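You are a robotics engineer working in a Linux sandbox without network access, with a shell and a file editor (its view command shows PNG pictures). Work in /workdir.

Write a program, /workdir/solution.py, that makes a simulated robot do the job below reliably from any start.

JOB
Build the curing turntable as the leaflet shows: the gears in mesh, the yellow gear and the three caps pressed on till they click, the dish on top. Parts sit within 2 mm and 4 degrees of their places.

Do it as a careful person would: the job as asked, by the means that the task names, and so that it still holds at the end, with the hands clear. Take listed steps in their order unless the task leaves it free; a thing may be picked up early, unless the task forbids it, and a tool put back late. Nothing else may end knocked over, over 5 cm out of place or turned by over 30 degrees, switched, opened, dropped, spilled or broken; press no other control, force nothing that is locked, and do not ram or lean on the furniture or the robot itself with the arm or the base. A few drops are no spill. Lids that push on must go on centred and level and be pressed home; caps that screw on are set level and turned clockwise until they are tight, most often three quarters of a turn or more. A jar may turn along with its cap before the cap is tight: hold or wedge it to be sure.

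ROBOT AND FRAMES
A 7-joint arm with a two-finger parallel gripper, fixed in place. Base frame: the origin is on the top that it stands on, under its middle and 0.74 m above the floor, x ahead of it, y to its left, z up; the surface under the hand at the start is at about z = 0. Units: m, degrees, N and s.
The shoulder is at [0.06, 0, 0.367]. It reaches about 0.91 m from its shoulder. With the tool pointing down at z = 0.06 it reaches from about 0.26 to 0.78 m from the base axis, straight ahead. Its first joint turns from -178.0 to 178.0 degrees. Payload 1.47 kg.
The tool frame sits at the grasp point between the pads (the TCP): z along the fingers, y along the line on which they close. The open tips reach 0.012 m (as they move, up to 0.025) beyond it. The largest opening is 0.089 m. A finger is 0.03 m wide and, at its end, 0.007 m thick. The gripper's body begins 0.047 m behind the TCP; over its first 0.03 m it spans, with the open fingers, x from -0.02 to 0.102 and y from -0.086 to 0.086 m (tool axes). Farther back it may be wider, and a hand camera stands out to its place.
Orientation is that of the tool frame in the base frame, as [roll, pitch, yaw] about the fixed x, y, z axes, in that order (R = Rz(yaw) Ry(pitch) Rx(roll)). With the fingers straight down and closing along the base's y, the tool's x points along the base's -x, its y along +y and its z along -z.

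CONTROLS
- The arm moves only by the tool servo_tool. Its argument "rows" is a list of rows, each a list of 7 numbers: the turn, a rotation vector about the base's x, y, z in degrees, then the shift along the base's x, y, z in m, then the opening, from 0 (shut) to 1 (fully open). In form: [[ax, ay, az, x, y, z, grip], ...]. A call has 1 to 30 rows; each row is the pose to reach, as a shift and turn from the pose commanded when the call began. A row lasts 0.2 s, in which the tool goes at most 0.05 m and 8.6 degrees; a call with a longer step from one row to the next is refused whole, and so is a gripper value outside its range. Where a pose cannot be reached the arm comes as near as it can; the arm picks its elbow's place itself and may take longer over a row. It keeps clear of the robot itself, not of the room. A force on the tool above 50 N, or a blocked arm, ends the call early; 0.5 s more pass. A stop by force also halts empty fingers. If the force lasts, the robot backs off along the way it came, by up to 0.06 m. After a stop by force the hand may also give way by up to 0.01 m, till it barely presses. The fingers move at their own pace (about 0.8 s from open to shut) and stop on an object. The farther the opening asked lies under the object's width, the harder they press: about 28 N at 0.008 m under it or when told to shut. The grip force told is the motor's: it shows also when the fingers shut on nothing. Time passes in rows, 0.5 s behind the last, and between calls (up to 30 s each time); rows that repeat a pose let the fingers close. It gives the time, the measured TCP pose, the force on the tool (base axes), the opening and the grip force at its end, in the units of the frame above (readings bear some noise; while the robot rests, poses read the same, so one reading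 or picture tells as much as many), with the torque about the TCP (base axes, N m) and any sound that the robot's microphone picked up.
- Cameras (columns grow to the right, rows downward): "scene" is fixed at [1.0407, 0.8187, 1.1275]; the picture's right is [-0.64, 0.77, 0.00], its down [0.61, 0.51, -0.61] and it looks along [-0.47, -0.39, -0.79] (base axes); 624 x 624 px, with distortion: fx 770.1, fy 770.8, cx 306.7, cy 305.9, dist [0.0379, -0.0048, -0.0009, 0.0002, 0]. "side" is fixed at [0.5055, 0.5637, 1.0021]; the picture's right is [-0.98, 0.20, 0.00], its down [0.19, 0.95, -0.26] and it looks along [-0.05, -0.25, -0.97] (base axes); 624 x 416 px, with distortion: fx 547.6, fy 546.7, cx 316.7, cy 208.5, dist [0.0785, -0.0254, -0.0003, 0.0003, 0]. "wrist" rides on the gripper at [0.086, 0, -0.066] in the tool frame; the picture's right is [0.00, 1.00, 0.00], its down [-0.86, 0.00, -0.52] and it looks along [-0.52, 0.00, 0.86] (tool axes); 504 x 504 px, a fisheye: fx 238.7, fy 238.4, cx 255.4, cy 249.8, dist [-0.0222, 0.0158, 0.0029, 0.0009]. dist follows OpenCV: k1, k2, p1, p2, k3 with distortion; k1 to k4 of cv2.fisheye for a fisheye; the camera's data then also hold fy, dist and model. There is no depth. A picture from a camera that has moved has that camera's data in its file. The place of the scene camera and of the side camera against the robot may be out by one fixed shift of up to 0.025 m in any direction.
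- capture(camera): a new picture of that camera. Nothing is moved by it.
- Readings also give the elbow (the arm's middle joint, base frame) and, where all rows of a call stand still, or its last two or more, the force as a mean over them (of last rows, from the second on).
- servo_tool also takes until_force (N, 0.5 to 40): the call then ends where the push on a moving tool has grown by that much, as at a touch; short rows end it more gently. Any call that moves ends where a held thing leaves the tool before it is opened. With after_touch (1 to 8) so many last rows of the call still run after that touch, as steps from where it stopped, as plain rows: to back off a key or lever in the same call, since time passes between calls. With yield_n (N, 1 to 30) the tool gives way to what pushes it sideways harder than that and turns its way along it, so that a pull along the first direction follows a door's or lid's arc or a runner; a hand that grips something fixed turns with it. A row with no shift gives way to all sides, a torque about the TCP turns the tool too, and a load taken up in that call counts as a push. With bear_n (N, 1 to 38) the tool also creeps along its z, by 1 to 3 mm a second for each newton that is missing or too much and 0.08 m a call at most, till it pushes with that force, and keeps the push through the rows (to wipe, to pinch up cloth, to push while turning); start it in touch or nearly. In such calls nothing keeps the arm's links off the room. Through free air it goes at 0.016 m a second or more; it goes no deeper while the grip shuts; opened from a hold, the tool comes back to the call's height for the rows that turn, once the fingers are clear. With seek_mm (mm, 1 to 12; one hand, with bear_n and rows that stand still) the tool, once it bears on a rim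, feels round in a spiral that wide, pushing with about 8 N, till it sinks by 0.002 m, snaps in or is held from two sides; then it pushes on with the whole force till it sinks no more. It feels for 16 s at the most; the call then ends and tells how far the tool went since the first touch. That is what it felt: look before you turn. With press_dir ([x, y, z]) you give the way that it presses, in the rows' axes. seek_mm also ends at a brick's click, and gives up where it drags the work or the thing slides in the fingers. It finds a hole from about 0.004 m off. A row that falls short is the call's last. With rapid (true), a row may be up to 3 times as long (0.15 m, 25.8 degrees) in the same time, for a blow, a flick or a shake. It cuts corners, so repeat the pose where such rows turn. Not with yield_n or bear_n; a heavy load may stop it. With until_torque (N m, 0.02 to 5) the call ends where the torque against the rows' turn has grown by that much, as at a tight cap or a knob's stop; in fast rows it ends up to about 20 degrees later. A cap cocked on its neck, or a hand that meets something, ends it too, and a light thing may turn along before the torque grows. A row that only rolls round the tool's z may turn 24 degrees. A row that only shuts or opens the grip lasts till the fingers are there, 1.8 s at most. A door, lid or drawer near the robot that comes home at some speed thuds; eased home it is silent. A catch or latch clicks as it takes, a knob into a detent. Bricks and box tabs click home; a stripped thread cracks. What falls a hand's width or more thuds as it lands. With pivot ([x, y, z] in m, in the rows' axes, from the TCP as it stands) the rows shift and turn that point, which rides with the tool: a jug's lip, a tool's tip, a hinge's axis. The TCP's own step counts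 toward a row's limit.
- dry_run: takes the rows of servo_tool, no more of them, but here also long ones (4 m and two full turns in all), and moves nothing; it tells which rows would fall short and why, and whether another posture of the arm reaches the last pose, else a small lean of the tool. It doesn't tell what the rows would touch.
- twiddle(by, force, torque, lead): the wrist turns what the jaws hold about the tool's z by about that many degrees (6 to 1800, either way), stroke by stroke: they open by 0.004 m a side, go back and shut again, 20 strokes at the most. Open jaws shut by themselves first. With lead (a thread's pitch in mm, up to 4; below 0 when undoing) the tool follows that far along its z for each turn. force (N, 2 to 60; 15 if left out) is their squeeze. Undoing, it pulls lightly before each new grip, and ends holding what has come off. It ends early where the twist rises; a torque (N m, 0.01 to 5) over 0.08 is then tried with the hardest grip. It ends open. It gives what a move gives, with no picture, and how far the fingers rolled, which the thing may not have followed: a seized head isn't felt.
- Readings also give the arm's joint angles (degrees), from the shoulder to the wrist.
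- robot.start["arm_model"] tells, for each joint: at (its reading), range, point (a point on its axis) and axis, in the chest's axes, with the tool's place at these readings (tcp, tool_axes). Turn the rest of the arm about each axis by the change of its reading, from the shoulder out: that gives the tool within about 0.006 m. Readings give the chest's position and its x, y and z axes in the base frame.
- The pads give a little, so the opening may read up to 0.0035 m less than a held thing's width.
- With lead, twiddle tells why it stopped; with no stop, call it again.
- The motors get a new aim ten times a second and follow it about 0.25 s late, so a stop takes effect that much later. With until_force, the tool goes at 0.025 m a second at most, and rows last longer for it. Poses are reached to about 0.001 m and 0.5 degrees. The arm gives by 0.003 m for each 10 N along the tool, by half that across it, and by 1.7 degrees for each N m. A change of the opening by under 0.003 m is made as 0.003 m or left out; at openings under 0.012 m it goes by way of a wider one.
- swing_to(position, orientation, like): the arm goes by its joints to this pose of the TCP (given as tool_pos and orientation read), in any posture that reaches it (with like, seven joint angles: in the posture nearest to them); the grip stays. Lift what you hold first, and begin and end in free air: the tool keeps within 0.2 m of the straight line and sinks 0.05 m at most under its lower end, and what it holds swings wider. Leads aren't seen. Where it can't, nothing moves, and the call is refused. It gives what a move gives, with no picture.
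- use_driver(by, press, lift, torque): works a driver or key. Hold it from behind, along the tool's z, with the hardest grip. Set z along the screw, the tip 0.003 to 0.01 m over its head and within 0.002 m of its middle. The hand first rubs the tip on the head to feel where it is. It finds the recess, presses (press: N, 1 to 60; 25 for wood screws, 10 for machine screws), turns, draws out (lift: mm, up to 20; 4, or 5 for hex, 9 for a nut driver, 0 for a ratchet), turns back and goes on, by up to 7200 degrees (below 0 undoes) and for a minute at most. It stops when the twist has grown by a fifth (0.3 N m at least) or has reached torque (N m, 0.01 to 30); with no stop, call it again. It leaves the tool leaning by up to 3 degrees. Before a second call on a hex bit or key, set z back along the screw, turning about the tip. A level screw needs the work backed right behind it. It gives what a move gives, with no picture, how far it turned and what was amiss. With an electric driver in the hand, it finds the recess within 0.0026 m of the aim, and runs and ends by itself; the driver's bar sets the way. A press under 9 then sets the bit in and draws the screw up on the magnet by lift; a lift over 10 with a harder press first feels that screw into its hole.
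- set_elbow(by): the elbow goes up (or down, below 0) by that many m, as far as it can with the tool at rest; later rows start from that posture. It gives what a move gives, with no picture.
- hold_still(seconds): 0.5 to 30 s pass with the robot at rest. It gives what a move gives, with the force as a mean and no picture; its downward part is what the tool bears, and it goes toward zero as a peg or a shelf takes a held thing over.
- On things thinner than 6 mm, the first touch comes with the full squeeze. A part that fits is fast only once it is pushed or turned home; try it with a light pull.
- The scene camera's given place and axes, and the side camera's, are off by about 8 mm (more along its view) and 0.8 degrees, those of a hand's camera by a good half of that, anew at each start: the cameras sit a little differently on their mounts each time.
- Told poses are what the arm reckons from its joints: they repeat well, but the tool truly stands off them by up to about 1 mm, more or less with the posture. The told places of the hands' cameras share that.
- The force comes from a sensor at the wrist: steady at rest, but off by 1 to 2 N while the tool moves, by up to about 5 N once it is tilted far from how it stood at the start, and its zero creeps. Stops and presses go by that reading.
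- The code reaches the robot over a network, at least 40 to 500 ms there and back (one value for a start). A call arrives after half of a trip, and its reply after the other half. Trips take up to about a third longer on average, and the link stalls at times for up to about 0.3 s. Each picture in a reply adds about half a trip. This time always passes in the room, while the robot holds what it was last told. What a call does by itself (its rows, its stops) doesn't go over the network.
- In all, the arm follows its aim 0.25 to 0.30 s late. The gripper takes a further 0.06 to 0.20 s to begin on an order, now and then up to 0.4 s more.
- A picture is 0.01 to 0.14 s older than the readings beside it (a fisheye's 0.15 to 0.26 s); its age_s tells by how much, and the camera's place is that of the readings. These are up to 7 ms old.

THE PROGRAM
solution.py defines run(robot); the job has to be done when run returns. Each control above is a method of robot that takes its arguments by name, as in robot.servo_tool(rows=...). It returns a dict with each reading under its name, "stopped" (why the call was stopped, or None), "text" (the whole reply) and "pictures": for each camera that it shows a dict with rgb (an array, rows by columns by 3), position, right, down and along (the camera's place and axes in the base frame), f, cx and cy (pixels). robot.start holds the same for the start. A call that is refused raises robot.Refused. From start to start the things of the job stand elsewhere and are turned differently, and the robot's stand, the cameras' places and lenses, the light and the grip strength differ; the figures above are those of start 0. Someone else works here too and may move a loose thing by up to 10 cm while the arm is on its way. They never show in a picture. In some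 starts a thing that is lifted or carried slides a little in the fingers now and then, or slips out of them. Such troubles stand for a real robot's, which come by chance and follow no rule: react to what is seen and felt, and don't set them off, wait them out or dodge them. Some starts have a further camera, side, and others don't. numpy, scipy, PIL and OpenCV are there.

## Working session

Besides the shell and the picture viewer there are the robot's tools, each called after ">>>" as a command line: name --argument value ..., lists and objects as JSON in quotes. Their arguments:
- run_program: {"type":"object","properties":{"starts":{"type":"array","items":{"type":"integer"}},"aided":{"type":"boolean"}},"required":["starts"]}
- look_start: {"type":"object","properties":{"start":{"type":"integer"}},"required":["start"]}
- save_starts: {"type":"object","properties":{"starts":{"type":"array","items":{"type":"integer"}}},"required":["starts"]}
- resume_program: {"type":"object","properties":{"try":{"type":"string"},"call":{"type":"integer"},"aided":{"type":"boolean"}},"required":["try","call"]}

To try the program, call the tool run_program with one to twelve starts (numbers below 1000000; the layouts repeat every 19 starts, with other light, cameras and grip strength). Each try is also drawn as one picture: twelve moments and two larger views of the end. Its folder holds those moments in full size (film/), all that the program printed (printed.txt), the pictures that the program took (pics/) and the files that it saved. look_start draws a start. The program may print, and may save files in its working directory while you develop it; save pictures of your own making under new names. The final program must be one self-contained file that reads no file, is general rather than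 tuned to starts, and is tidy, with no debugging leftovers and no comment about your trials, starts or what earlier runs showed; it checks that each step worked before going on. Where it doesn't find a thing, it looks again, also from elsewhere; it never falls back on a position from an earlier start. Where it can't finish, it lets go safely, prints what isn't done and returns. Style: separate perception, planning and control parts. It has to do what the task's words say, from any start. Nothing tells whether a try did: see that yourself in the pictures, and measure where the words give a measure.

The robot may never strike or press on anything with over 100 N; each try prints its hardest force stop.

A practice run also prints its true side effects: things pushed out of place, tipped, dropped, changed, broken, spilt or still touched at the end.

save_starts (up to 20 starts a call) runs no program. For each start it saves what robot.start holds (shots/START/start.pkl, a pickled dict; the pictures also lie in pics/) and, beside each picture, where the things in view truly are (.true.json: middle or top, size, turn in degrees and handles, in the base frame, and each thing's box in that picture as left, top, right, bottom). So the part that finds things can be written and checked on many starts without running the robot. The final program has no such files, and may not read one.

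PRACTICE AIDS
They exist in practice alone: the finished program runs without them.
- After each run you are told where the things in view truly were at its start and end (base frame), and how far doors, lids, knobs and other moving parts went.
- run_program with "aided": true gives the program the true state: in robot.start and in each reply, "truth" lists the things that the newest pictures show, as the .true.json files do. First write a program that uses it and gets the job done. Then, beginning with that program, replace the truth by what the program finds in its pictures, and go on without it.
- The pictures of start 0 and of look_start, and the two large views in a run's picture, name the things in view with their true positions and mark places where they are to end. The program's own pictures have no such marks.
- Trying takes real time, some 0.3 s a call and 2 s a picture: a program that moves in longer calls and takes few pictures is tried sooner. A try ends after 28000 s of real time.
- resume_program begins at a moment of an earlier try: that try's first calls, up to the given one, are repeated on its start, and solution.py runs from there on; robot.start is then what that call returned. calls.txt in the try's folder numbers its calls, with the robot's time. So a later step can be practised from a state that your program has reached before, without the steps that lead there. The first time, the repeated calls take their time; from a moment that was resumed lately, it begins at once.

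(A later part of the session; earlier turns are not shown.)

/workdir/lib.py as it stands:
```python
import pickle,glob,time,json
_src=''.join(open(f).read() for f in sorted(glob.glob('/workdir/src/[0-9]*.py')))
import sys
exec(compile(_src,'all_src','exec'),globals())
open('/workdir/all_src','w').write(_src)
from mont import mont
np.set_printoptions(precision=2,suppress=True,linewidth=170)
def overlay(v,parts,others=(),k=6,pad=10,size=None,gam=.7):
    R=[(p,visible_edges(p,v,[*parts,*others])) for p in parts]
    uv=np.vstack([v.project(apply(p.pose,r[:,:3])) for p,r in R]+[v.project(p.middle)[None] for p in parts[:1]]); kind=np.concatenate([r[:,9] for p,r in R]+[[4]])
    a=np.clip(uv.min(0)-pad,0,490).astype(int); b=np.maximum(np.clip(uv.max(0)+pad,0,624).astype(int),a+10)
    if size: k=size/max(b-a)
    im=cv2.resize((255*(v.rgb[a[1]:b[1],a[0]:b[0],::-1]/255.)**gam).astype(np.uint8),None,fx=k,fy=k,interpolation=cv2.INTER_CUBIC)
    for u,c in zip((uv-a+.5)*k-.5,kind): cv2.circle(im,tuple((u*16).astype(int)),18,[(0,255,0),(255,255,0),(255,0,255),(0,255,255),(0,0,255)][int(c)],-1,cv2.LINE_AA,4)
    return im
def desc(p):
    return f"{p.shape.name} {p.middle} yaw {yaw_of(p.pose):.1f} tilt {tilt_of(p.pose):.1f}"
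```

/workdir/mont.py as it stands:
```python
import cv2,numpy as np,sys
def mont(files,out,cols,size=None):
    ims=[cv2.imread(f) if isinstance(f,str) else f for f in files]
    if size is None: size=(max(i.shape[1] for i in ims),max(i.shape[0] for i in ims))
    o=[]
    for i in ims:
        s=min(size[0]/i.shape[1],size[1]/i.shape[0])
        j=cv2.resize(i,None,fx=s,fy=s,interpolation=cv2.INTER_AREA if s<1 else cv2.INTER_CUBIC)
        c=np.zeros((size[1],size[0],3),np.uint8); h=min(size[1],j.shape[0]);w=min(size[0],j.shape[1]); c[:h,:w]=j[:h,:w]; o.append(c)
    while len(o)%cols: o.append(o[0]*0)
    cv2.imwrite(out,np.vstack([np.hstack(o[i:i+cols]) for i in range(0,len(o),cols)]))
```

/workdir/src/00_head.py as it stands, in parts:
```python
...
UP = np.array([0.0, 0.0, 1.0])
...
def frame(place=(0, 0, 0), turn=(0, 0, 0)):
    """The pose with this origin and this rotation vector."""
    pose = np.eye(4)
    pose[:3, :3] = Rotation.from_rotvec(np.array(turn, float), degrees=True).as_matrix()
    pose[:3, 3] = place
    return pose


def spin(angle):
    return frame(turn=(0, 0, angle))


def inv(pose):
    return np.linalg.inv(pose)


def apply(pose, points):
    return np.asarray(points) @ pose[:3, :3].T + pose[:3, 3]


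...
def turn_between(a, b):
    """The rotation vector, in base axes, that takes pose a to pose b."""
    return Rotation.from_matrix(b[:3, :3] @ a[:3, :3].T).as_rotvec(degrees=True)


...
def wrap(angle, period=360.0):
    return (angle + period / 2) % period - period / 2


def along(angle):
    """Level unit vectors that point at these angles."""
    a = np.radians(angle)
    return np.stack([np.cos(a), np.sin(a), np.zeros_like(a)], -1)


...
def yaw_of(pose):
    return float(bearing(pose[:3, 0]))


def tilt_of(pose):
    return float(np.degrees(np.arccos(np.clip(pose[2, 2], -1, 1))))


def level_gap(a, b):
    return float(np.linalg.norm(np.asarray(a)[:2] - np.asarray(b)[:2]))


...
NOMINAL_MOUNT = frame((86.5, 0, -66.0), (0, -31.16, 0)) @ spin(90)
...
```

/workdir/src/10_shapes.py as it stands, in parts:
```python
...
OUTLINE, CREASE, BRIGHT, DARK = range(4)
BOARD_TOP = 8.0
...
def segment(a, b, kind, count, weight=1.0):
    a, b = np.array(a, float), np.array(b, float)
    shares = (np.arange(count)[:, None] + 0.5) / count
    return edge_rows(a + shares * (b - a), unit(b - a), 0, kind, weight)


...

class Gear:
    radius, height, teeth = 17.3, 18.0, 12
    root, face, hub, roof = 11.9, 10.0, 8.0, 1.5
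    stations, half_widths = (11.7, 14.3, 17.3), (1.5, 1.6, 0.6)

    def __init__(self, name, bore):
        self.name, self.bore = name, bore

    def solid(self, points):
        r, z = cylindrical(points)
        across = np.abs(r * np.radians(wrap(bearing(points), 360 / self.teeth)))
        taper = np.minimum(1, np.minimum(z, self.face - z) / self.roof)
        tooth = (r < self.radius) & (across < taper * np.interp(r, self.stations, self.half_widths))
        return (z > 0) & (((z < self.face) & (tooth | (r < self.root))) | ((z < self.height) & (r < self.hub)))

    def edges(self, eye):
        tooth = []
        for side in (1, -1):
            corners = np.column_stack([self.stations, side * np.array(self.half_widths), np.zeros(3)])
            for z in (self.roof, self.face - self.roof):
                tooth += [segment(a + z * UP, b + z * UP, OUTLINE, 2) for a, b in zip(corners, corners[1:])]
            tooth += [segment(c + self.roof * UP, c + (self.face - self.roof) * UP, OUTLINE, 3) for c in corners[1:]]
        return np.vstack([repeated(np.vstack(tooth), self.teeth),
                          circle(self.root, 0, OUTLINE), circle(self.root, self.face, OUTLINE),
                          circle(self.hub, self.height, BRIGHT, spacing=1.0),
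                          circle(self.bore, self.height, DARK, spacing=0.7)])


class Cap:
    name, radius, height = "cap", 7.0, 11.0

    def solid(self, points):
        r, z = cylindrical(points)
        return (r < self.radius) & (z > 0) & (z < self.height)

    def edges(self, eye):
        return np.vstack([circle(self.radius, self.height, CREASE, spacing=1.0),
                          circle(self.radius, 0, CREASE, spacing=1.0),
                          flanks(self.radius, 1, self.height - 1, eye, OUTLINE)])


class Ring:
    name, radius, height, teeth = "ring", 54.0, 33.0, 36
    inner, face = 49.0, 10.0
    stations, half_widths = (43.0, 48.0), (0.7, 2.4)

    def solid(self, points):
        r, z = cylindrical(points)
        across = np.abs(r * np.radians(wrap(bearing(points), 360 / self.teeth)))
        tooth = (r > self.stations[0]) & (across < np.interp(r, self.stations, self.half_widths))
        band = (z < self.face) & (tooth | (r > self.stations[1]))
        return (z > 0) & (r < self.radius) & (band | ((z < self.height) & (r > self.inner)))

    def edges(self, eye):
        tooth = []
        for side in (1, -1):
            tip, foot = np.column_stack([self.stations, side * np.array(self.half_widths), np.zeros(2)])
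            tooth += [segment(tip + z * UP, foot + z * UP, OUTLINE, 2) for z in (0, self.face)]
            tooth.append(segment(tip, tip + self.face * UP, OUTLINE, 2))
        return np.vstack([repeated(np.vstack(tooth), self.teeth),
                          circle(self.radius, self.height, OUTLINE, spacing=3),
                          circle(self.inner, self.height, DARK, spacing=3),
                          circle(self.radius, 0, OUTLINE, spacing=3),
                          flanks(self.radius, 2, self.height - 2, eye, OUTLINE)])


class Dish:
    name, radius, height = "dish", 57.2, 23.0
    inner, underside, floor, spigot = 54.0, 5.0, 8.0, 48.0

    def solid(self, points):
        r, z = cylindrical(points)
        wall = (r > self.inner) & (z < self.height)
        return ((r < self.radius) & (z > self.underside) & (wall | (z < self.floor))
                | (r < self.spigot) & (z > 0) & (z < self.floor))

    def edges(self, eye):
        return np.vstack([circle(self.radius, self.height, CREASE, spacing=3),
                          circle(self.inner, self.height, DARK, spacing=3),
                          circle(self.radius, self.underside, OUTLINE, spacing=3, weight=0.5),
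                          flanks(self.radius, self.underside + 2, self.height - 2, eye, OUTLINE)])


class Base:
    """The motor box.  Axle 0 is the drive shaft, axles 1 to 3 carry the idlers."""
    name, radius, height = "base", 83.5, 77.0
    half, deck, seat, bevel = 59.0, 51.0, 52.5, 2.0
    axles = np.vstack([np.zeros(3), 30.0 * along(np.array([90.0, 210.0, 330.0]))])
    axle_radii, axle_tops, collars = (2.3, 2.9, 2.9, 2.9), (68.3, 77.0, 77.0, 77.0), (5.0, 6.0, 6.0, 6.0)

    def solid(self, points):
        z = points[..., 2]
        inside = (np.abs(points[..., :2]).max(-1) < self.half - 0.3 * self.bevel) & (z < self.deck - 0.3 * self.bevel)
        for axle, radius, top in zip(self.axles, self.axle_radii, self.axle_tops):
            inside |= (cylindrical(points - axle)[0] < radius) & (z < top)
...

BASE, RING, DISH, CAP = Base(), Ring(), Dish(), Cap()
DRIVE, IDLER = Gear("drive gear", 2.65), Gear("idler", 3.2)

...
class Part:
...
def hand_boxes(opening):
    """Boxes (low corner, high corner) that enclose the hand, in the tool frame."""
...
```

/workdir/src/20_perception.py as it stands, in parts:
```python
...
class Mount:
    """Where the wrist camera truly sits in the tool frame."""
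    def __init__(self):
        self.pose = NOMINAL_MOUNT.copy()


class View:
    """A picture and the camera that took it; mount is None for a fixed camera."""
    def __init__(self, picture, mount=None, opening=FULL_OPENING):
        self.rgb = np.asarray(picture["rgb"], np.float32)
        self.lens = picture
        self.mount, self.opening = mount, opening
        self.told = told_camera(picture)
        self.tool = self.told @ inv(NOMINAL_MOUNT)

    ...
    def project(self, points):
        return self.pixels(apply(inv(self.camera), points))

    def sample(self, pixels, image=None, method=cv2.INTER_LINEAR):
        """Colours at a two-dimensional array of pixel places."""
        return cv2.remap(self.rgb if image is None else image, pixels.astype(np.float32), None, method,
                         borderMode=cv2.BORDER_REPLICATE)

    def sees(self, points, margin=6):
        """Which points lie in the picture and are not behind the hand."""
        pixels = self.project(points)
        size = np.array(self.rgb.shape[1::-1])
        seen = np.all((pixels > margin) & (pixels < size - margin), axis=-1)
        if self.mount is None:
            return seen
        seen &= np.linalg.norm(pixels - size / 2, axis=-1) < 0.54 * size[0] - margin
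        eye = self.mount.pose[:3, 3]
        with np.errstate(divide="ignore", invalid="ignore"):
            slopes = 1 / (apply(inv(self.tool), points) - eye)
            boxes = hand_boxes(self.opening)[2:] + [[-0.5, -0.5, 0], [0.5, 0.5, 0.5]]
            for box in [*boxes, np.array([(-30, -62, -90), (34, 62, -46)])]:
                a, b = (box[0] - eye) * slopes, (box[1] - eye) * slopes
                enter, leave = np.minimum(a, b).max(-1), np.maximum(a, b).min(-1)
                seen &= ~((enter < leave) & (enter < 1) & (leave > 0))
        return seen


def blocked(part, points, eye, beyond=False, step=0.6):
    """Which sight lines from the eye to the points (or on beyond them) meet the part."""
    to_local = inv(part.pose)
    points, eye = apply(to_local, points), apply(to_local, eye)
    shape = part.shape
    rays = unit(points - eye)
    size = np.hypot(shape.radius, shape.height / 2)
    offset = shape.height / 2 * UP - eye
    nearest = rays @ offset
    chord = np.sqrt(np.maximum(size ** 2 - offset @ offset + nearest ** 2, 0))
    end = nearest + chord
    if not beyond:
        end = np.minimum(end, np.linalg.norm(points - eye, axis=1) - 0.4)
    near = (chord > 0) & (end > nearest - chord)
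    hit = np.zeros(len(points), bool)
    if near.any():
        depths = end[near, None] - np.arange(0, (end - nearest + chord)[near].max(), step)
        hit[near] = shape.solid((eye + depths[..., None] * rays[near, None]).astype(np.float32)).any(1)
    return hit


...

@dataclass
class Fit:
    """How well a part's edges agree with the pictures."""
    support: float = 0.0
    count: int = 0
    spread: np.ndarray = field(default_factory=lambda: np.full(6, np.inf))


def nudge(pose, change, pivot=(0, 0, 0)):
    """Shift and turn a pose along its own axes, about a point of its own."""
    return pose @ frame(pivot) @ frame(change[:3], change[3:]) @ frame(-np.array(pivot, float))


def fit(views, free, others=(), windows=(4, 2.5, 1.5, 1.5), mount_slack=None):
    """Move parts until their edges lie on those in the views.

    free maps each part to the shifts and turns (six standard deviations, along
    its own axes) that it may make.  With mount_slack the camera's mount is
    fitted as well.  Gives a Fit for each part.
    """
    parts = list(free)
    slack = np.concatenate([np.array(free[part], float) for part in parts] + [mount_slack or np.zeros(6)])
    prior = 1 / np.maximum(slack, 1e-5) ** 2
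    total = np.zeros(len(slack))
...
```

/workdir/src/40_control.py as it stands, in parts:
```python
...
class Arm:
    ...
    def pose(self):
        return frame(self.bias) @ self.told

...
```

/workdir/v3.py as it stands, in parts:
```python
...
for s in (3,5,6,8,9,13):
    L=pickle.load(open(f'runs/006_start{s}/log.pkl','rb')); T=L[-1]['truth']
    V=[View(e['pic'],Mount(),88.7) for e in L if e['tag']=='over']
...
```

```bash
cd /workdir && cat > src/22_search.py <<'E'


# =============================================================================
# Perception: searching the bench
# =============================================================================

def likeness(rgb, colour):
    """How much each pixel looks like the colour."""
    red, green, blue = np.moveaxis(np.log(rgb + 10), -1, 0)
    if colour == "yellow":
        return np.clip((2 * green - blue - red - 0.25) / 0.35, 0, 1)
    if colour == "orange":
        return np.clip((red - green - 0.33) / 0.2, 0, 1)
    if colour == "blue":
        return np.clip((blue - red - 0.3) / 0.25, 0, 1)
    if colour == "grey":
        return np.clip((blue - red) / 0.3, -1, 0.3)
    if colour == "white":
        return np.minimum(red, blue) / 0.7
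    return -(np.maximum(red, blue) + np.abs(red - blue)) / 0.9


def search(views, shape, centre, reach, levels, screens=(), limit=6):
    """Places where the views agree that a patch of the shape's colour and outline lies.

    The views are laid flat on a plane through the part, for each level that it
    might stand on.  Gives (score, Part) pairs, the best first.
    """
    cell = shape.patch.cell
    steps = np.arange(-reach, reach + cell, cell)
    grid = np.stack([*np.meshgrid(centre[0] + steps, centre[1] + steps), np.zeros((len(steps),) * 2)], -1)
    scores, poses = [], []
    for level in levels:
        plane = grid + (level + shape.patch.height) * UP
        plans = []
        for view in views:
            seen = view.sees(plane)
            for screen in screens:
                seen &= ~behind(screen.pose, screen.shape.core, plane, view.eye)
            plans.append((view.sample(view.project(plane), likeness(view.rgb, shape.colour)), seen.astype(np.float32)))
        for yaw in shape.patch.yaws:
            inside, around = shape.patch.kernels(yaw)
            each = np.sort([patch_score(plan, seen, inside, around) for plan, seen in plans], axis=0)
            count = np.isfinite(each).sum(0)
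            middle = [np.take_along_axis(each, index[None], 0)[0] for index in ((count - 1) // 2, count // 2)]
            scores.append(np.where(count >= 2, 0.7 * middle[0] + 0.3 * middle[1], 0))
            poses.append(frame(level * UP, yaw * UP))
    best, which = np.max(scores, axis=0), np.argmax(scores, axis=0)
    found = []
    while len(found) < limit and best.max() > 0.15:
        index = np.unravel_index(best.argmax(), best.shape)
        found.append((float(best[index]), Part(shape, frame(grid[index]) @ poses[which[index]])))
        best[np.linalg.norm(grid - grid[index], axis=-1) < 1.4 * shape.radius] = 0
    return found


def patch_score(plan, seen, inside, around):
    """By how much a patch stands out from all that is round it; infinite where it is out of sight."""
    def mean(values, kernel):
        return cv2.filter2D(values, -1, kernel / kernel.sum(), borderType=cv2.BORDER_CONSTANT)

    share_in, share_around = mean(seen, inside), mean(seen, around)
    level, square = (mean(seen * plan ** power, around) / np.maximum(share_around, 0.1) for power in (1, 2))
    score = mean(seen * plan, inside) / np.maximum(share_in, 0.1) - level - np.sqrt(np.maximum(square - level ** 2, 0))
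    return np.where((share_in > 0.75) & (share_around > 0.6), score, np.inf)
E
python - <<'E'
import re
p='/workdir/src/10_shapes.py'; s=open(p).read()
s=s.replace('''class Gear:
    radius, height, teeth = 17.3, 18.0, 12
''','''@dataclass
class Patch:
    """How a shape looks from above: a band of its colour, and a band round it that lacks it."""
    height: float
    inside: tuple
    around: tuple
    cell: float
    sides: tuple = None
    yaws: tuple = (0.0,)

    def kernels(self, yaw):
        """The bands lie at these distances from the middle, or from a rectangle with these sides."""
        size = np.hypot(*(np.array(self.sides or (0, 0)) / 2 + self.around[1])) if self.sides else self.around[1]
        steps = self.cell * np.arange(-int(size / self.cell), int(size / self.cell) + 1)
        points = apply(spin(-yaw), np.stack([*np.meshgrid(steps, steps), np.zeros((len(steps),) * 2)], -1))[..., :2]
        distance = (np.abs(points) - np.array(self.sides) / 2).max(-1) if self.sides else np.linalg.norm(points, axis=-1)
        return [((distance >= low) & (distance <= high)).astype(np.float32) for low, high in (self.inside, self.around)]


class Gear:
    radius, height, teeth = 17.3, 18.0, 12
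    patch = Patch(9.0, (0, 14), (22, 28), 2.5)
''')
s=s.replace('''    def __init__(self, name, bore):
        self.name, self.bore = name, bore''','''    def __init__(self, name, colour, bore):
        self.name, self.colour, self.bore = name, colour, bore''')
s=s.replace('''    name, radius, height = "cap", 7.0, 11.0
''','''    name, colour, radius, height = "cap", "white", 7.0, 11.0
    patch = Patch(8.0, (0, 5.1), (11, 16), 2.5)
''')
s=s.replace('''    name, radius, height, teeth = "ring", 54.0, 33.0, 36
''','''    name, colour, radius, height, teeth = "ring", "blue", 54.0, 33.0, 36
    patch = Patch(25.0, (46, 54), (64, 72), 4.0)
''')
s=s.replace('''    name, radius, height = "dish", 57.2, 23.0
''','''    name, colour, radius, height = "dish", "white", 57.2, 23.0
    patch = Patch(17.0, (0, 56), (63, 72), 4.0)
''')
s=s.replace('''    name, radius, height = "base", 83.5, 77.0
''','''    name, colour, radius, height = "base", "dark", 83.5, 77.0
    patch = Patch(45.0, (-20, 0), (8, 18), 4.0, (118, 118), tuple(np.arange(0.0, 90, 6)))
    core = ((-59, -59, 0), (59, 59, 51))
''')
s=s.replace('''BASE, RING, DISH, CAP = Base(), Ring(), Dish(), Cap()
DRIVE, IDLER = Gear("drive gear", 2.65), Gear("idler", 3.2)''','''class Board:
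    """The sheet that the kit is laid out on."""
    name, colour, radius, height = "board", "grey", 311.0, BOARD_TOP
    core = ((-280, -135, 0), (280, 135, BOARD_TOP))
    patch = Patch(BOARD_TOP, (-25, -3), (3, 21), 6.0, (560, 270), tuple(np.arange(0.0, 180, 3)))

    def solid(self, points):
        return np.all((points > self.core[0]) & (points < self.core[1]), axis=-1)

    def edges(self, eye):
        corners = np.array(self.core[1]) * [(1, 1, 1), (-1, 1, 1), (-1, -1, 1), (1, -1, 1)]
        return np.vstack([segment(a, b, CREASE, 40) for a, b in zip(corners, np.roll(corners, 1, 0))])


BOARD, BASE, RING, DISH, CAP = Board(), Base(), Ring(), Dish(), Cap()
DRIVE, IDLER = Gear("drive gear", "yellow", 2.65), Gear("idler", "orange", 3.2)''')
open(p,'w').write(s)
p='/workdir/src/20_perception.py'; s=open(p).read()
a=s.index("        eye = self.mount.pose[:3, 3]\n"); b=s.index("def blocked(")
s=s[:a]+'''        fingers = hand_boxes(self.opening)[2:] + [[-0.5, -0.5, 0], [0.5, 0.5, 0.5]]
        for box in [*fingers, ((-30, -62, -90), (34, 62, -46))]:
            seen[seen] = ~behind(self.tool, box, points[seen], self.eye)
        return seen


def behind(pose, box, points, eye):
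    """Which points a box (low corner, high corner, in the pose's axes) hides from the eye."""
    to_local = inv(pose)
    eye = apply(to_local, eye)
    slopes = 1 / (apply(to_local, points) - eye + 1e-9)
    a, b = (box[0] - eye) * slopes, (box[1] - eye) * slopes
    enter, leave = np.minimum(a, b).max(-1), np.maximum(a, b).min(-1)
    return (enter < leave) & (enter < 1) & (leave > 0)


'''+s[b:]
open(p,'w').write(s)
E
cat > t1.py <<'E'
from lib import *
KEY={BASE:'base',RING:'ring',DISH:'dish',DRIVE:'drive',IDLER:'idler',CAP:'cap',BOARD:'kit'}
for s in (3,5,6,8,9,13):
    L=pickle.load(open(f'runs/006_start{s}/log.pkl','rb')); T=L[-1]['truth']; m=Mount()
    V=[View(e['pic'],m,88.7) for e in L if e['tag'] in('lookout','over')]
    c=(V[0].tool[:3,3]+V[1].tool[:3,3])/2
    def rep(shape,views,levels,**k):
        t0=time.time(); F=search(views,shape,c,550,levels,**k); C=[np.array(t['centre'])*1000 for t in T if KEY[shape] in t['name']] or [np.zeros(3)]
        print(f'  {shape.name:10s} {time.time()-t0:.1f}s',*[f"{sc:.2f}/{min(level_gap(p.middle,x) for x in C):.0f}" for sc,p in F]); return F
    print(s)
    b=rep(BASE,V[:2],[8])[0][1]
    for sh in (BASE,RING,DISH): rep(sh,V,[8])
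    rep(BOARD,V,[0])
    for sh in (DRIVE,IDLER,CAP): rep(sh,V,[0,8],screens=[b])
E
python t1.py
```

```text
3
  base       1.3s 0.31/11 0.19/388
  base       2.9s 0.28/11 0.16/394
  ring       0.5s 0.98/5
  dish       0.5s 0.78/4
  board      3.8s 1.06/1
  drive gear 2.5s 0.77/3
  idler      2.4s 0.99/3 0.94/3 0.90/4 0.21/664 0.16/728
  cap        2.5s 0.72/2 0.72/5 0.50/6 0.33/214 0.31/5 0.31/6
5
  base       1.2s 0.28/5 0.20/203 0.15/311
  base       2.9s 0.27/5 0.26/202
  ring       0.5s 0.93/5
  dish       0.5s 0.75/5
  board      3.9s 0.90/9
  drive gear 2.6s 0.71/4
  idler      2.6s 0.94/6 0.94/5 0.91/8
  cap        2.6s 0.88/6 0.80/7 0.17/270 0.16/260
6
  base       1.2s 0.31/9 0.26/294 0.17/376
  base       3.0s 0.31/9 0.25/294
  ring       0.5s 0.87/6
  dish       0.5s 0.58/2
  board      4.0s 0.82/3
  drive gear 2.5s 0.85/5
  idler      2.5s 0.97/5 0.95/4 0.76/5
  cap        2.6s 0.48/5 0.44/6
8
  base       1.2s 0.25/19
  base       2.8s 0.28/381 0.23/19 0.22/214
  ring       0.4s 0.96/5
  dish       0.4s 0.53/8
  board      3.7s 0.81/9
  drive gear 2.2s 0.87/6
  idler      2.2s 0.96/5 0.96/9 0.85/4
  cap        2.3s 0.79/4 0.61/6 0.59/9 0.43/6 0.16/400
9
  base       1.2s 0.27/189 0.24/13
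  base       2.8s 0.27/189 0.24/13 0.19/371
  ring       0.5s 0.86/6
  dish       0.5s 0.66/5
  board      3.7s 0.63/2
  drive gear 2.4s 0.67/6
  idler      2.4s 0.98/6 0.95/4 0.93/3 0.16/647
  cap        2.5s 0.83/8 0.73/6 0.70/6 0.51/19 0.22/371 0.17/613
13
  base       1.2s 0.30/6 0.27/237 0.16/335
  base       2.8s 0.31/6 0.27/237 0.18/337
  ring       0.5s 0.89/7
  dish       0.5s 0.51/7
  board      3.7s 0.79/9
  drive gear 2.6s 0.79/5
  idler      2.6s 0.91/13 0.78/6 0.66/6
  cap        2.6s 0.74/8 0.62/8 0.57/6 0.19/365 0.19/319 0.19/309
```

```bash
cd /workdir && sed -i 's/patch = Patch(45.0, (-20, 0), (8, 18), 4.0/patch = Patch(48.0, (-25, -4), (14, 24), 4.0/' src/10_shapes.py && sed -i 's/< 1.4 \* shape.radius\] = 0/< max(1.4 * shape.radius, 21)] = 0/' src/22_search.py && cat > t2.py <<'E'
from lib import *
KEY={BASE:'base',RING:'ring',DISH:'dish',DRIVE:'drive',IDLER:'idler',CAP:'cap',BOARD:'kit'}
for s in (3,5,6,8,9,13):
    L=pickle.load(open(f'runs/006_start{s}/log.pkl','rb')); T=L[-1]['truth']; m=Mount()
    V=[View(e['pic'],m,88.7) for e in L if e['tag'] in('lookout',)]; W=[View(e['pic'],m,88.7) for e in L if e['tag'] in('base',)]
    c=(V[0].tool[:3,3]+V[1].tool[:3,3])/2
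    def rep(shape,views,c,reach,levels,**k):
        t0=time.time(); F=search(views,shape,c,reach,levels,**k); C=[t for t in T if KEY[shape] in t['name']]
        print(f'  {shape.name:10s} {time.time()-t0:.1f}s',*[f"{sc:.2f}/{level_gap(p.middle,np.array(C[0]['centre'])*1000):.0f}/{wrap(yaw_of(p.pose)-C[0]['yaw'],90):.0f}" for sc,p in F]); return F
    print(s)
    bd=rep(BOARD,V,c,550,[0])[0][1]
    b=rep(BASE,V,bd.middle,260,[8])[0][1]
    b=rep(BASE,W,b.middle,200,[8])[0][1]
    t=[t for t in T if 'base' in t['name']][0]
    for k in range(4):
        t0=time.time(); m.pose=NOMINAL_MOUNT.copy(); p=Part(BASE,b.pose@spin(90*k))
        f=fit(W,{p:[8,8,0,0,0,5]},mount_slack=[5,5,5,1,1,1],windows=(14,10,7,5,4,3,2,1.5,1.5))[p]
        d=inv(NOMINAL_MOUNT)@m.pose
        print(f'   {f.support:.2f} {f.count}',p.middle[:2]-np.array(t['centre'][:2])*1000,f"{wrap(yaw_of(p.pose)-t['yaw']):.1f}",d[:3,3],turn_between(np.eye(4),d),f'{time.time()-t0:.1f}s')
E
python t2.py
```

```text
3
  board      1.6s 1.13/1/-1
  base       0.2s 0.48/16/-2 0.22/247/-14
  base       0.4s 0.45/4/-2
   0.92 892 [-0.39  0.61] 0.0 [ 0.45 -1.56 -2.8 ] [ 0.1   0.45 -0.51] 0.6s
   0.44 873 [-0.45  0.62] 89.9 [ 0.52 -1.72 -3.14] [ 0.06  0.44 -0.46] 0.6s
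   0.43 870 [-0.44  0.63] 179.9 [ 0.54 -1.72 -3.14] [ 0.06  0.43 -0.47] 0.6s
   0.43 889 [-0.45  0.62] -90.0 [ 0.55 -1.77 -3.15] [ 0.05  0.43 -0.49] 0.6s
5
  board      1.7s 0.87/6/-0
  base       0.2s 0.37/10/-7 0.35/205/-13 0.17/272/17
  base       0.4s 0.36/9/5
   0.28 865 [-1.96 -4.14] -85.8 [-3.48  4.65 -3.49] [ 0.77  1.78 -4.13] 0.6s
   0.52 855 [-0.54 -2.34] 2.1 [-0.28  4.58 -2.3 ] [ 0.23  0.81 -2.43] 0.6s
   0.22 875 [-0.56 -3.89] 97.8 [-3.14  2.51  1.74] [-0.19  1.46 -3.18] 0.6s
   0.23 883 [-0.32 -3.93] -175.4 [-3.05  8.12 -1.33] [ 1.59  1.37 -2.84] 0.5s
6
  board      1.6s 0.75/8/-1
  base       0.3s 0.41/10/-6 0.33/275/-6 0.15/159/-6
  base       0.4s 0.51/3/0
   0.91 919 [-0.98  1.36] -0.2 [-0.14 -0.45 -2.3 ] [-0.35  0.11  0.58] 0.6s
   0.43 898 [-1.01  1.39] 89.8 [ 0.03 -0.47 -2.52] [-0.35  0.05  0.62] 0.6s
   0.43 896 [-1.01  1.39] 179.8 [ 0.   -0.45 -2.51] [-0.34  0.05  0.62] 0.6s
   0.43 906 [-1.01  1.38] -90.2 [ 0.06 -0.48 -2.53] [-0.35  0.04  0.59] 0.6s
8
  board      1.6s 0.84/9/1
  base       0.3s 0.51/19/1 0.20/220/-11
  base       0.4s 0.58/9/1
   0.26 902 [ 1.39 -3.27] 178.1 [ 0.89  6.34 -0.65] [ 2.53 -1.11  1.7 ] 0.6s
   0.27 895 [ 1.33 -4.64] -92.9 [ 3.51  1.21 -1.47] [ 1.05 -1.38  2.58] 0.6s
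   0.90 864 [0.41 0.16] -0.0 [-6.35 -0.36  0.55] [-0.06  0.01  0.3 ] 0.6s
   0.26 901 [ 1.2  -3.71] 89.5 [ 1.7   3.19 -0.56] [ 1.63 -1.31  0.67] 0.6s
9
  board      1.6s 0.59/2/0
  base       0.3s 0.30/20/0
  base       0.4s 0.32/4/-6
   0.43 901 [ 0.67 -0.75] -90.3 [  2.41  -0.98 -11.39] [-0.    0.06 -0.25] 0.6s
   0.87 925 [ 0.74 -0.71] -0.5 [  2.18  -0.73 -11.17] [ 0.07  0.1  -0.04] 0.6s
   0.42 927 [ 0.68 -0.75] 89.6 [  2.38  -1.03 -11.38] [-0.02  0.06 -0.2 ] 0.6s
   0.42 905 [ 0.68 -0.76] 179.7 [  2.4   -1.01 -11.39] [-0.01  0.06 -0.24] 0.6s
13
  board      1.6s 0.80/9/-0
  base       0.3s 0.37/9/-10 0.35/235/2 0.21/291/8
  base       0.4s 0.42/2/2
   0.41 877 [-0.2  -1.26] -90.2 [ 4.29  3.64 -3.  ] [-0.22  0.17 -0.38] 0.6s
   0.87 875 [-0.22 -1.27] -0.2 [ 4.33  3.76 -2.86] [-0.18  0.17 -0.45] 0.6s
   0.41 882 [-0.21 -1.26] 89.8 [ 4.28  3.57 -3.  ] [-0.24  0.18 -0.41] 0.6s
   0.39 898 [-0.2  -1.26] 179.8 [ 4.26  3.6  -3.  ] [-0.23  0.18 -0.37] 0.6s
```

```bash
cd /workdir && ls src && cat > t2.py <<'E'
from lib import *
rng=np.random.default_rng(0)
for s in (3,5,6,8,9,13):
    L=pickle.load(open(f'runs/006_start{s}/log.pkl','rb')); T=L[-1]['truth']; m=Mount()
    W=[View(e['pic'],m,88.7) for e in L if e['tag'] in('base',)]
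    t=[t for t in T if 'base' in t['name']][0]; out=[]
    for k in range(8):
        t0=time.time(); m.pose=NOMINAL_MOUNT.copy(); p=Part(BASE,frame(np.r_[np.array(t['centre'][:2])*1000+10*along(45.*k)[:2],8],(t['yaw']+rng.choice([-8,8]))*UP))
        fit(W,{p:[10,10,0,0,0,10]},mount_slack=[5,5,5,0,0,0],windows=(22,18,14,14,10,10,7,7))
        f=fit(W,{p:[3,3,0,0,0,3]},mount_slack=[4,4,4,.6,.6,.6],windows=(7,5,4,3,2,2,1.5,1.5))[p]
        d=inv(NOMINAL_MOUNT)@m.pose; out.append(f.support)
    print(s,np.array(out),d[:3,3],turn_between(np.eye(4),d),p.middle[:2]-np.array(t['centre'][:2])*1000)
E
python t2.py
```

```text
00_head.py
10_shapes.py
20_perception.py
22_search.py
30_planning.py
40_control.py
dev.py
3 [0.92 0.92 0.92 0.92 0.92 0.92 0.92 0.92] [ 0.48 -1.57 -2.8 ] [ 0.09  0.44 -0.51] [-0.38  0.61]
5 [0.91 0.91 0.91 0.91 0.91 0.91 0.91 0.91] [ 3.53  6.43 -1.11] [ 0.25 -0.46 -0.39] [ 1.18 -0.63]
6 [0.91 0.91 0.91 0.91 0.91 0.91 0.91 0.91] [-0.13 -0.42 -2.3 ] [-0.34  0.1   0.57] [-0.98  1.36]
8 [0.9 0.9 0.9 0.9 0.9 0.9 0.9 0.9] [-6.37 -0.35  0.55] [-0.05  0.02  0.3 ] [0.41 0.16]
9 [0.88 0.87 0.87 0.87 0.87 0.87 0.87 0.87] [  2.2   -0.75 -11.17] [ 0.07  0.09 -0.04] [ 0.74 -0.71]
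13 [0.87 0.87 0.87 0.87 0.87 0.87 0.87 0.87] [ 4.37  3.81 -2.86] [-0.17  0.16 -0.44] [-0.22 -1.27]
```

```bash
cd /workdir && cat > t3.py <<'E'
from lib import *
def calib(L):
    T=L[-1]['truth']; m=Mount(); W=[View(e['pic'],m,88.7) for e in L if e['tag'] in('base',)]
    t=[t for t in T if 'base' in t['name']][0]; p=Part(BASE,frame(np.r_[np.array(t['centre'][:2])*1000,8],(t['yaw'])*UP))
    fit(W,{p:[10,10,0,0,0,10]},mount_slack=[5,5,5,0,0,0],windows=(22,18,14,14,10,10,7,7))
    fit(W,{p:[3,3,0,0,0,3]},mount_slack=[4,4,4,.6,.6,.6],windows=(7,5,4,3,2,2,1.5,1.5))
    return m,p
def about(part,turn):
    return frame(part.middle)@turn@frame(-part.shape.height/2*UP)
if __name__=='__main__':
  o=[]
  for s in (3,5,6,8,9,13):
    L=pickle.load(open(f'runs/006_start{s}/log.pkl','rb')); m,base=calib(L)
    C=[e for e in L if e['tag']=='close']
    for i in range(0,len(C),2):
        t=C[i]['target']; V=[View(e['pic'],m,88.7) for e in C[i:i+2]]; c=np.array(t['centre'])*1000
        sh=CAP if 'cap' in t['name'] else DRIVE if 'drive' in t['name'] else IDLER
        t0=time.time(); F=search(V,sh,c,60,[0,4,8],screens=[base]); sc,p=F[0]
        R=[]
        tilts=[(0,0)]+([(24,d) for d in range(0,360,60)] if sh is not CAP else [(90,d) for d in range(0,180,30)]+[(25,d) for d in range(0,360,90)])
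        for tl,d in tilts:
            for ph in ((0,10,20) if sh is not CAP else (0,)):
                q=Part(sh,about(p,frame(turn=tl*along(float(d)))@spin(ph)))
                f=fit(V,{q:[4,4,4,15,15,10]},[base],windows=(5,4,3,2,1.5,1.5))[q]; R.append((f.support,tl,d,q))
        R.sort(key=lambda r:-r[0]); q=R[0][3]
        print(s,sh.name,f'{sc:.2f}',p.middle-c,'true tilt',t['tilt'],'yaw',t['yaw'],'->',q.middle-c,f'{tilt_of(q.pose):.1f} {wrap(yaw_of(q.pose)-t["yaw"],30):.1f}',[f'{r[0]:.2f}:{r[1]}>{tilt_of(r[3].pose):.0f}' for r in R[:6]],f'{time.time()-t0:.1f}s')
        o+=[overlay(v,[q],size=250) for v in V]
  mont(o,'m1.png',6,(250,250))
E
python t3.py
```

```text
3 idler 0.93 [-2.5  0.  -7. ] true tilt 29 yaw -49.0 -> [-0.59  1.03 -0.75] 29.2 6.0 ['0.83:24>29', '0.60:24>29', '0.47:24>27', '0.46:0>17', '0.45:24>23', '0.45:0>21'] 1.6s
3 cap 0.74 [ 0.   2.5 -4.5] true tilt 0 yaw -105.0 -> [ 0.51  0.56 -1.67] 1.5 12.0 ['0.87:25>1', '0.87:25>1', '0.86:25>2', '0.85:0>1', '0.84:25>2', '0.55:90>102'] 0.3s
5 cap 0.87 [ 0.  -2.5 -0.5] true tilt 0 yaw -4.0 -> [ 1.15 -1.32 -2.06] 1.9 3.0 ['0.85:25>2', '0.81:25>23', '0.80:25>24', '0.80:0>23', '0.74:25>20', '0.61:90>85'] 0.3s
6 drive gear 0.86 [ 0.  0. -6.] true tilt 24 yaw 25.0 -> [-0.18  1.09  0.07] 24.2 1.9 ['0.88:24>24', '0.88:24>24', '0.87:24>24', '0.70:0>20', '0.69:24>19', '0.64:24>21'] 1.5s
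6 cap 0.78 [ 0.   0.  -0.5] true tilt 0 yaw -46.0 -> [-0.4   1.69 -1.57] 4.1 14.1 ['0.92:25>4', '0.92:25>4', '0.92:25>4', '0.91:25>4', '0.91:0>4', '0.65:90>87'] 0.3s
8 idler 0.91 [ 0.  -2.5 -6. ] true tilt 22 yaw -23.0 -> [ 1.18 -0.33 -0.64] 21.6 -1.4 ['0.85:24>22', '0.84:24>22', '0.82:24>22', '0.80:24>21', '0.67:24>26', '0.62:24>22'] 1.5s
8 cap 0.67 [ 0.   0.  -0.5] true tilt 0 yaw -12.0 -> [ 0.55  0.2  -2.2 ] 2.0 7.4 ['0.92:25>2', '0.92:0>2', '0.91:25>2', '0.91:25>2', '0.81:25>19', '0.60:90>82'] 0.3s
9 drive gear 0.83 [ 0.  -2.5 -5. ] true tilt 20 yaw -23.0 -> [ 0.88 -2.15  0.68] 19.7 -1.2 ['0.82:0>20', '0.82:24>20', '0.82:24>20', '0.82:24>20', '0.81:24>20', '0.81:0>20'] 1.5s
9 cap 0.91 [ 0.  -2.5 -0.5] true tilt 0 yaw 0.0 -> [ 0.64 -2.63 -2.13] 0.5 3.9 ['0.88:25>1', '0.85:0>1', '0.74:25>18', '0.74:25>19', '0.73:25>20', '0.52:90>104'] 0.3s
13 cap 0.66 [ 0.   0.  -4.5] true tilt 0 yaw 90.0 -> [-0.32 -1.37 -1.48] 2.5 1.5 ['0.82:25>2', '0.78:0>5', '0.77:25>18', '0.73:25>20', '0.73:25>19', '0.52:90>84'] 0.3s
```

View /workdir/m1.png

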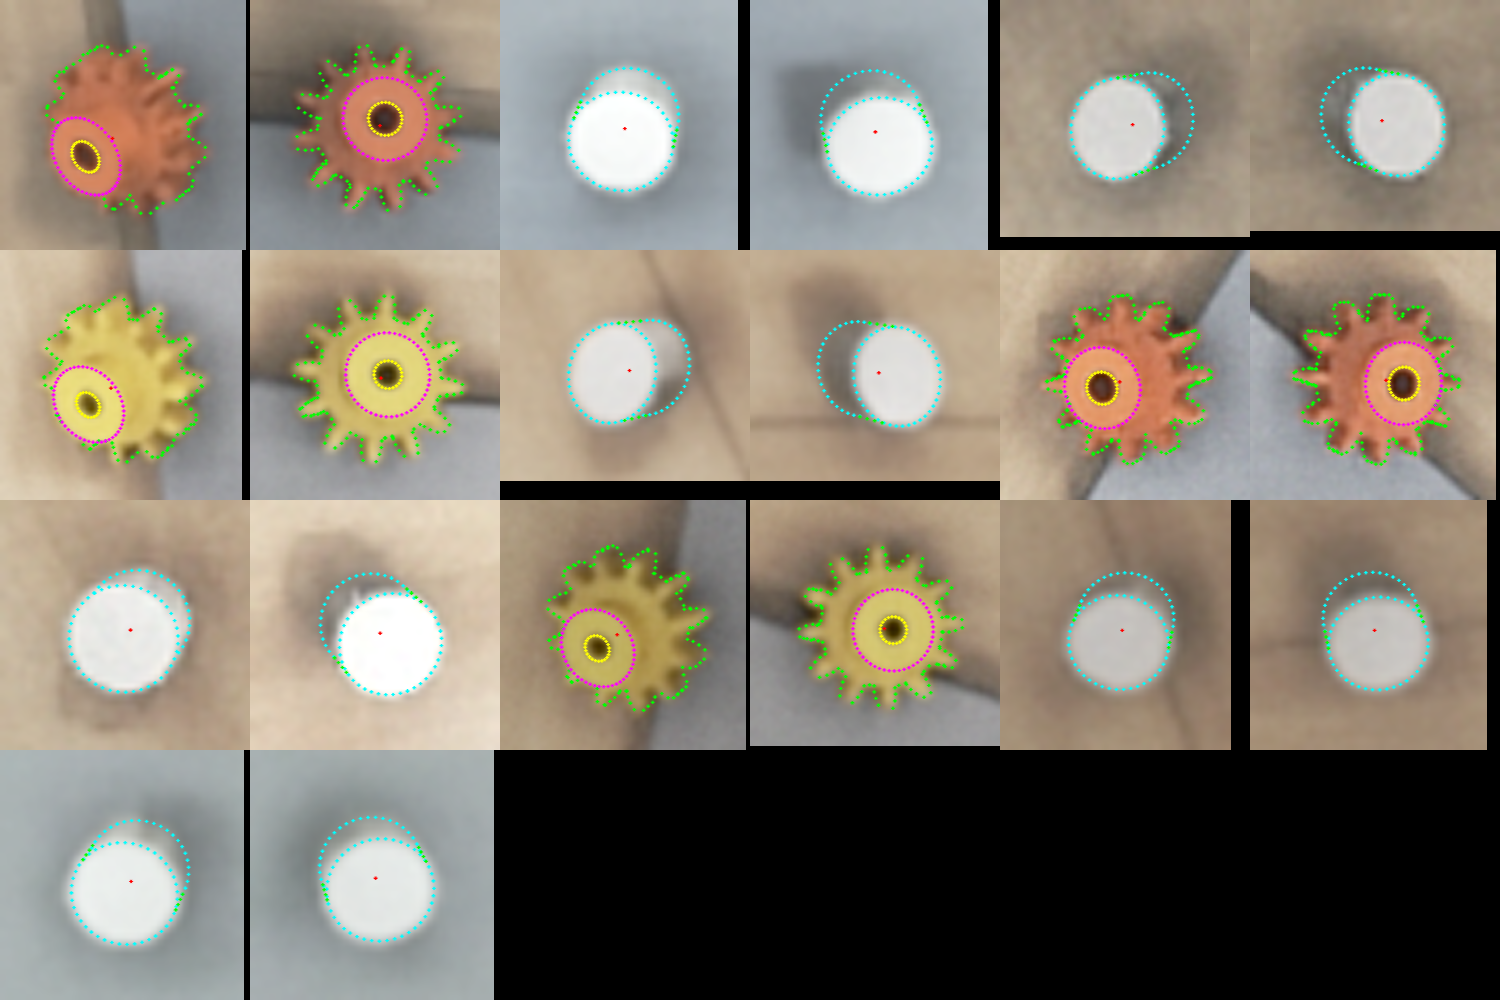

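```bash
cd /workdir && cat > t4.py <<'E'
from lib import *
L=pickle.load(open('runs/004_start0/log.pkl','rb')); m=Mount(); x=pickle.load(open('m4.pkl','rb')); m.pose=x if isinstance(x,np.ndarray) else x[0]
o=[]
for i in (9,10,11,12,13):
    v=View(L[i]['pic'],m,88.7); c=np.array([595,227,25.]) if i<12 else np.array([245,218,20.])
    u=v.project(c).astype(int); a=np.clip(u-95,0,504-190)
    im=v.rgb[a[1]:a[1]+190,a[0]:a[0]+190,::-1]/255; g=.5 if i<12 else 1.5
    o.append(cv2.resize((255*im**g).astype(np.uint8),None,fx=3,fy=3,interpolation=cv2.INTER_CUBIC)); print(i,L[i]['tag'],v.eye)
mont(o,'m1.png',3)
E
python t4.py
```

```text
9 ring [602.84 208.23 137.39]
10 ring [613.2  234.91 137.67]
11 ring [587.58 245.57 137.31]
12 dish [221.62 237.41 137.19]
13 dish [215.43 223.16 137.3 ]
```

View /workdir/m1.png

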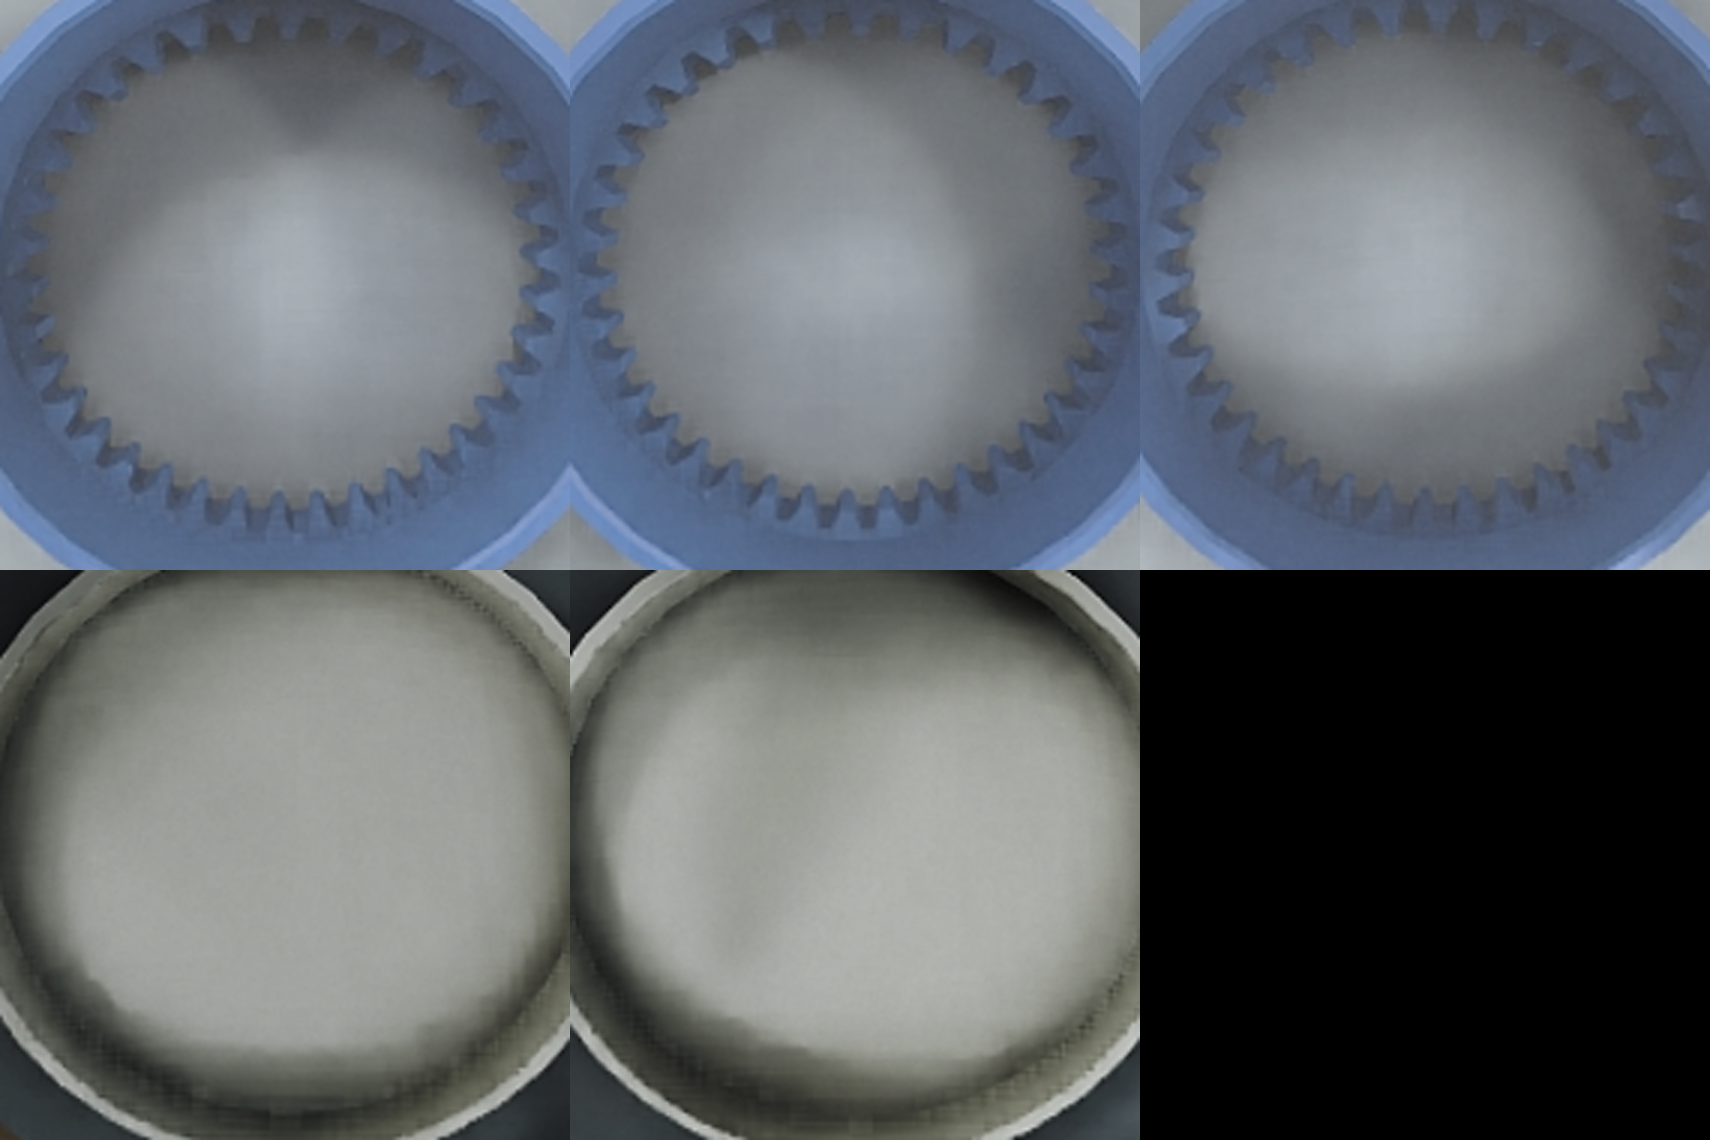

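```bash
cd /workdir && cat > t4.py <<'E'
from lib import *
L=pickle.load(open('runs/004_start0/log.pkl','rb')); m=Mount(); x=pickle.load(open('m4.pkl','rb')); m.pose=x if isinstance(x,np.ndarray) else x[0]
V=[View(L[i]['pic'],m,88.7) for i in (9,10,11)]
R=[]
for ph in (0,3.3,6.7):
    p=Part(RING,frame((595,227,8),(0,0,ph))); f=fit(V,{p:[3,3,0,0,0,5]})[p]; R.append((f.support,p)); print(f.support,desc(p))
p=max(R,key=lambda r:r[0])[1]
o=[]
r=np.arange(40,52,.04); t=np.arange(-6,6,.04)
for z in (0,3,6,8,10,12):
    acc=0;n=0
    for v in V:
        for k in range(36):
            P=apply(p.pose@spin(10*k),np.stack([*np.meshgrid(r,t),np.full((len(t),len(r)),z)],-1)); acc=acc+v.sample(v.project(P),method=cv2.INTER_CUBIC); n+=1
    im=(acc/n)[...,::-1]; im=np.clip((im-im.min())/(im.max()-im.min())*255,0,255).astype(np.uint8).copy()
    for q in range(0,300,25): im[:6,q]=255; im[q,:6]=255
    o.append(im)
o+=[overlay(V[0],[p],size=900)[:300,300:600],overlay(V[1],[p],size=900)[300:600,:300],overlay(V[2],[p],size=900)[-300:,300:600]]
mont(o,'m1.png',3,(400,400))
E
python t4.py
```

```text
0.47906731939504527 ring [595.05 227.81  24.5 ] yaw 1.5 tilt 0.0
0.4785055234140311 ring [595.03 227.82  24.5 ] yaw 1.6 tilt 0.0
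0.32816323421747956 ring [595.05 227.75  24.5 ] yaw 7.0 tilt 0.0
```

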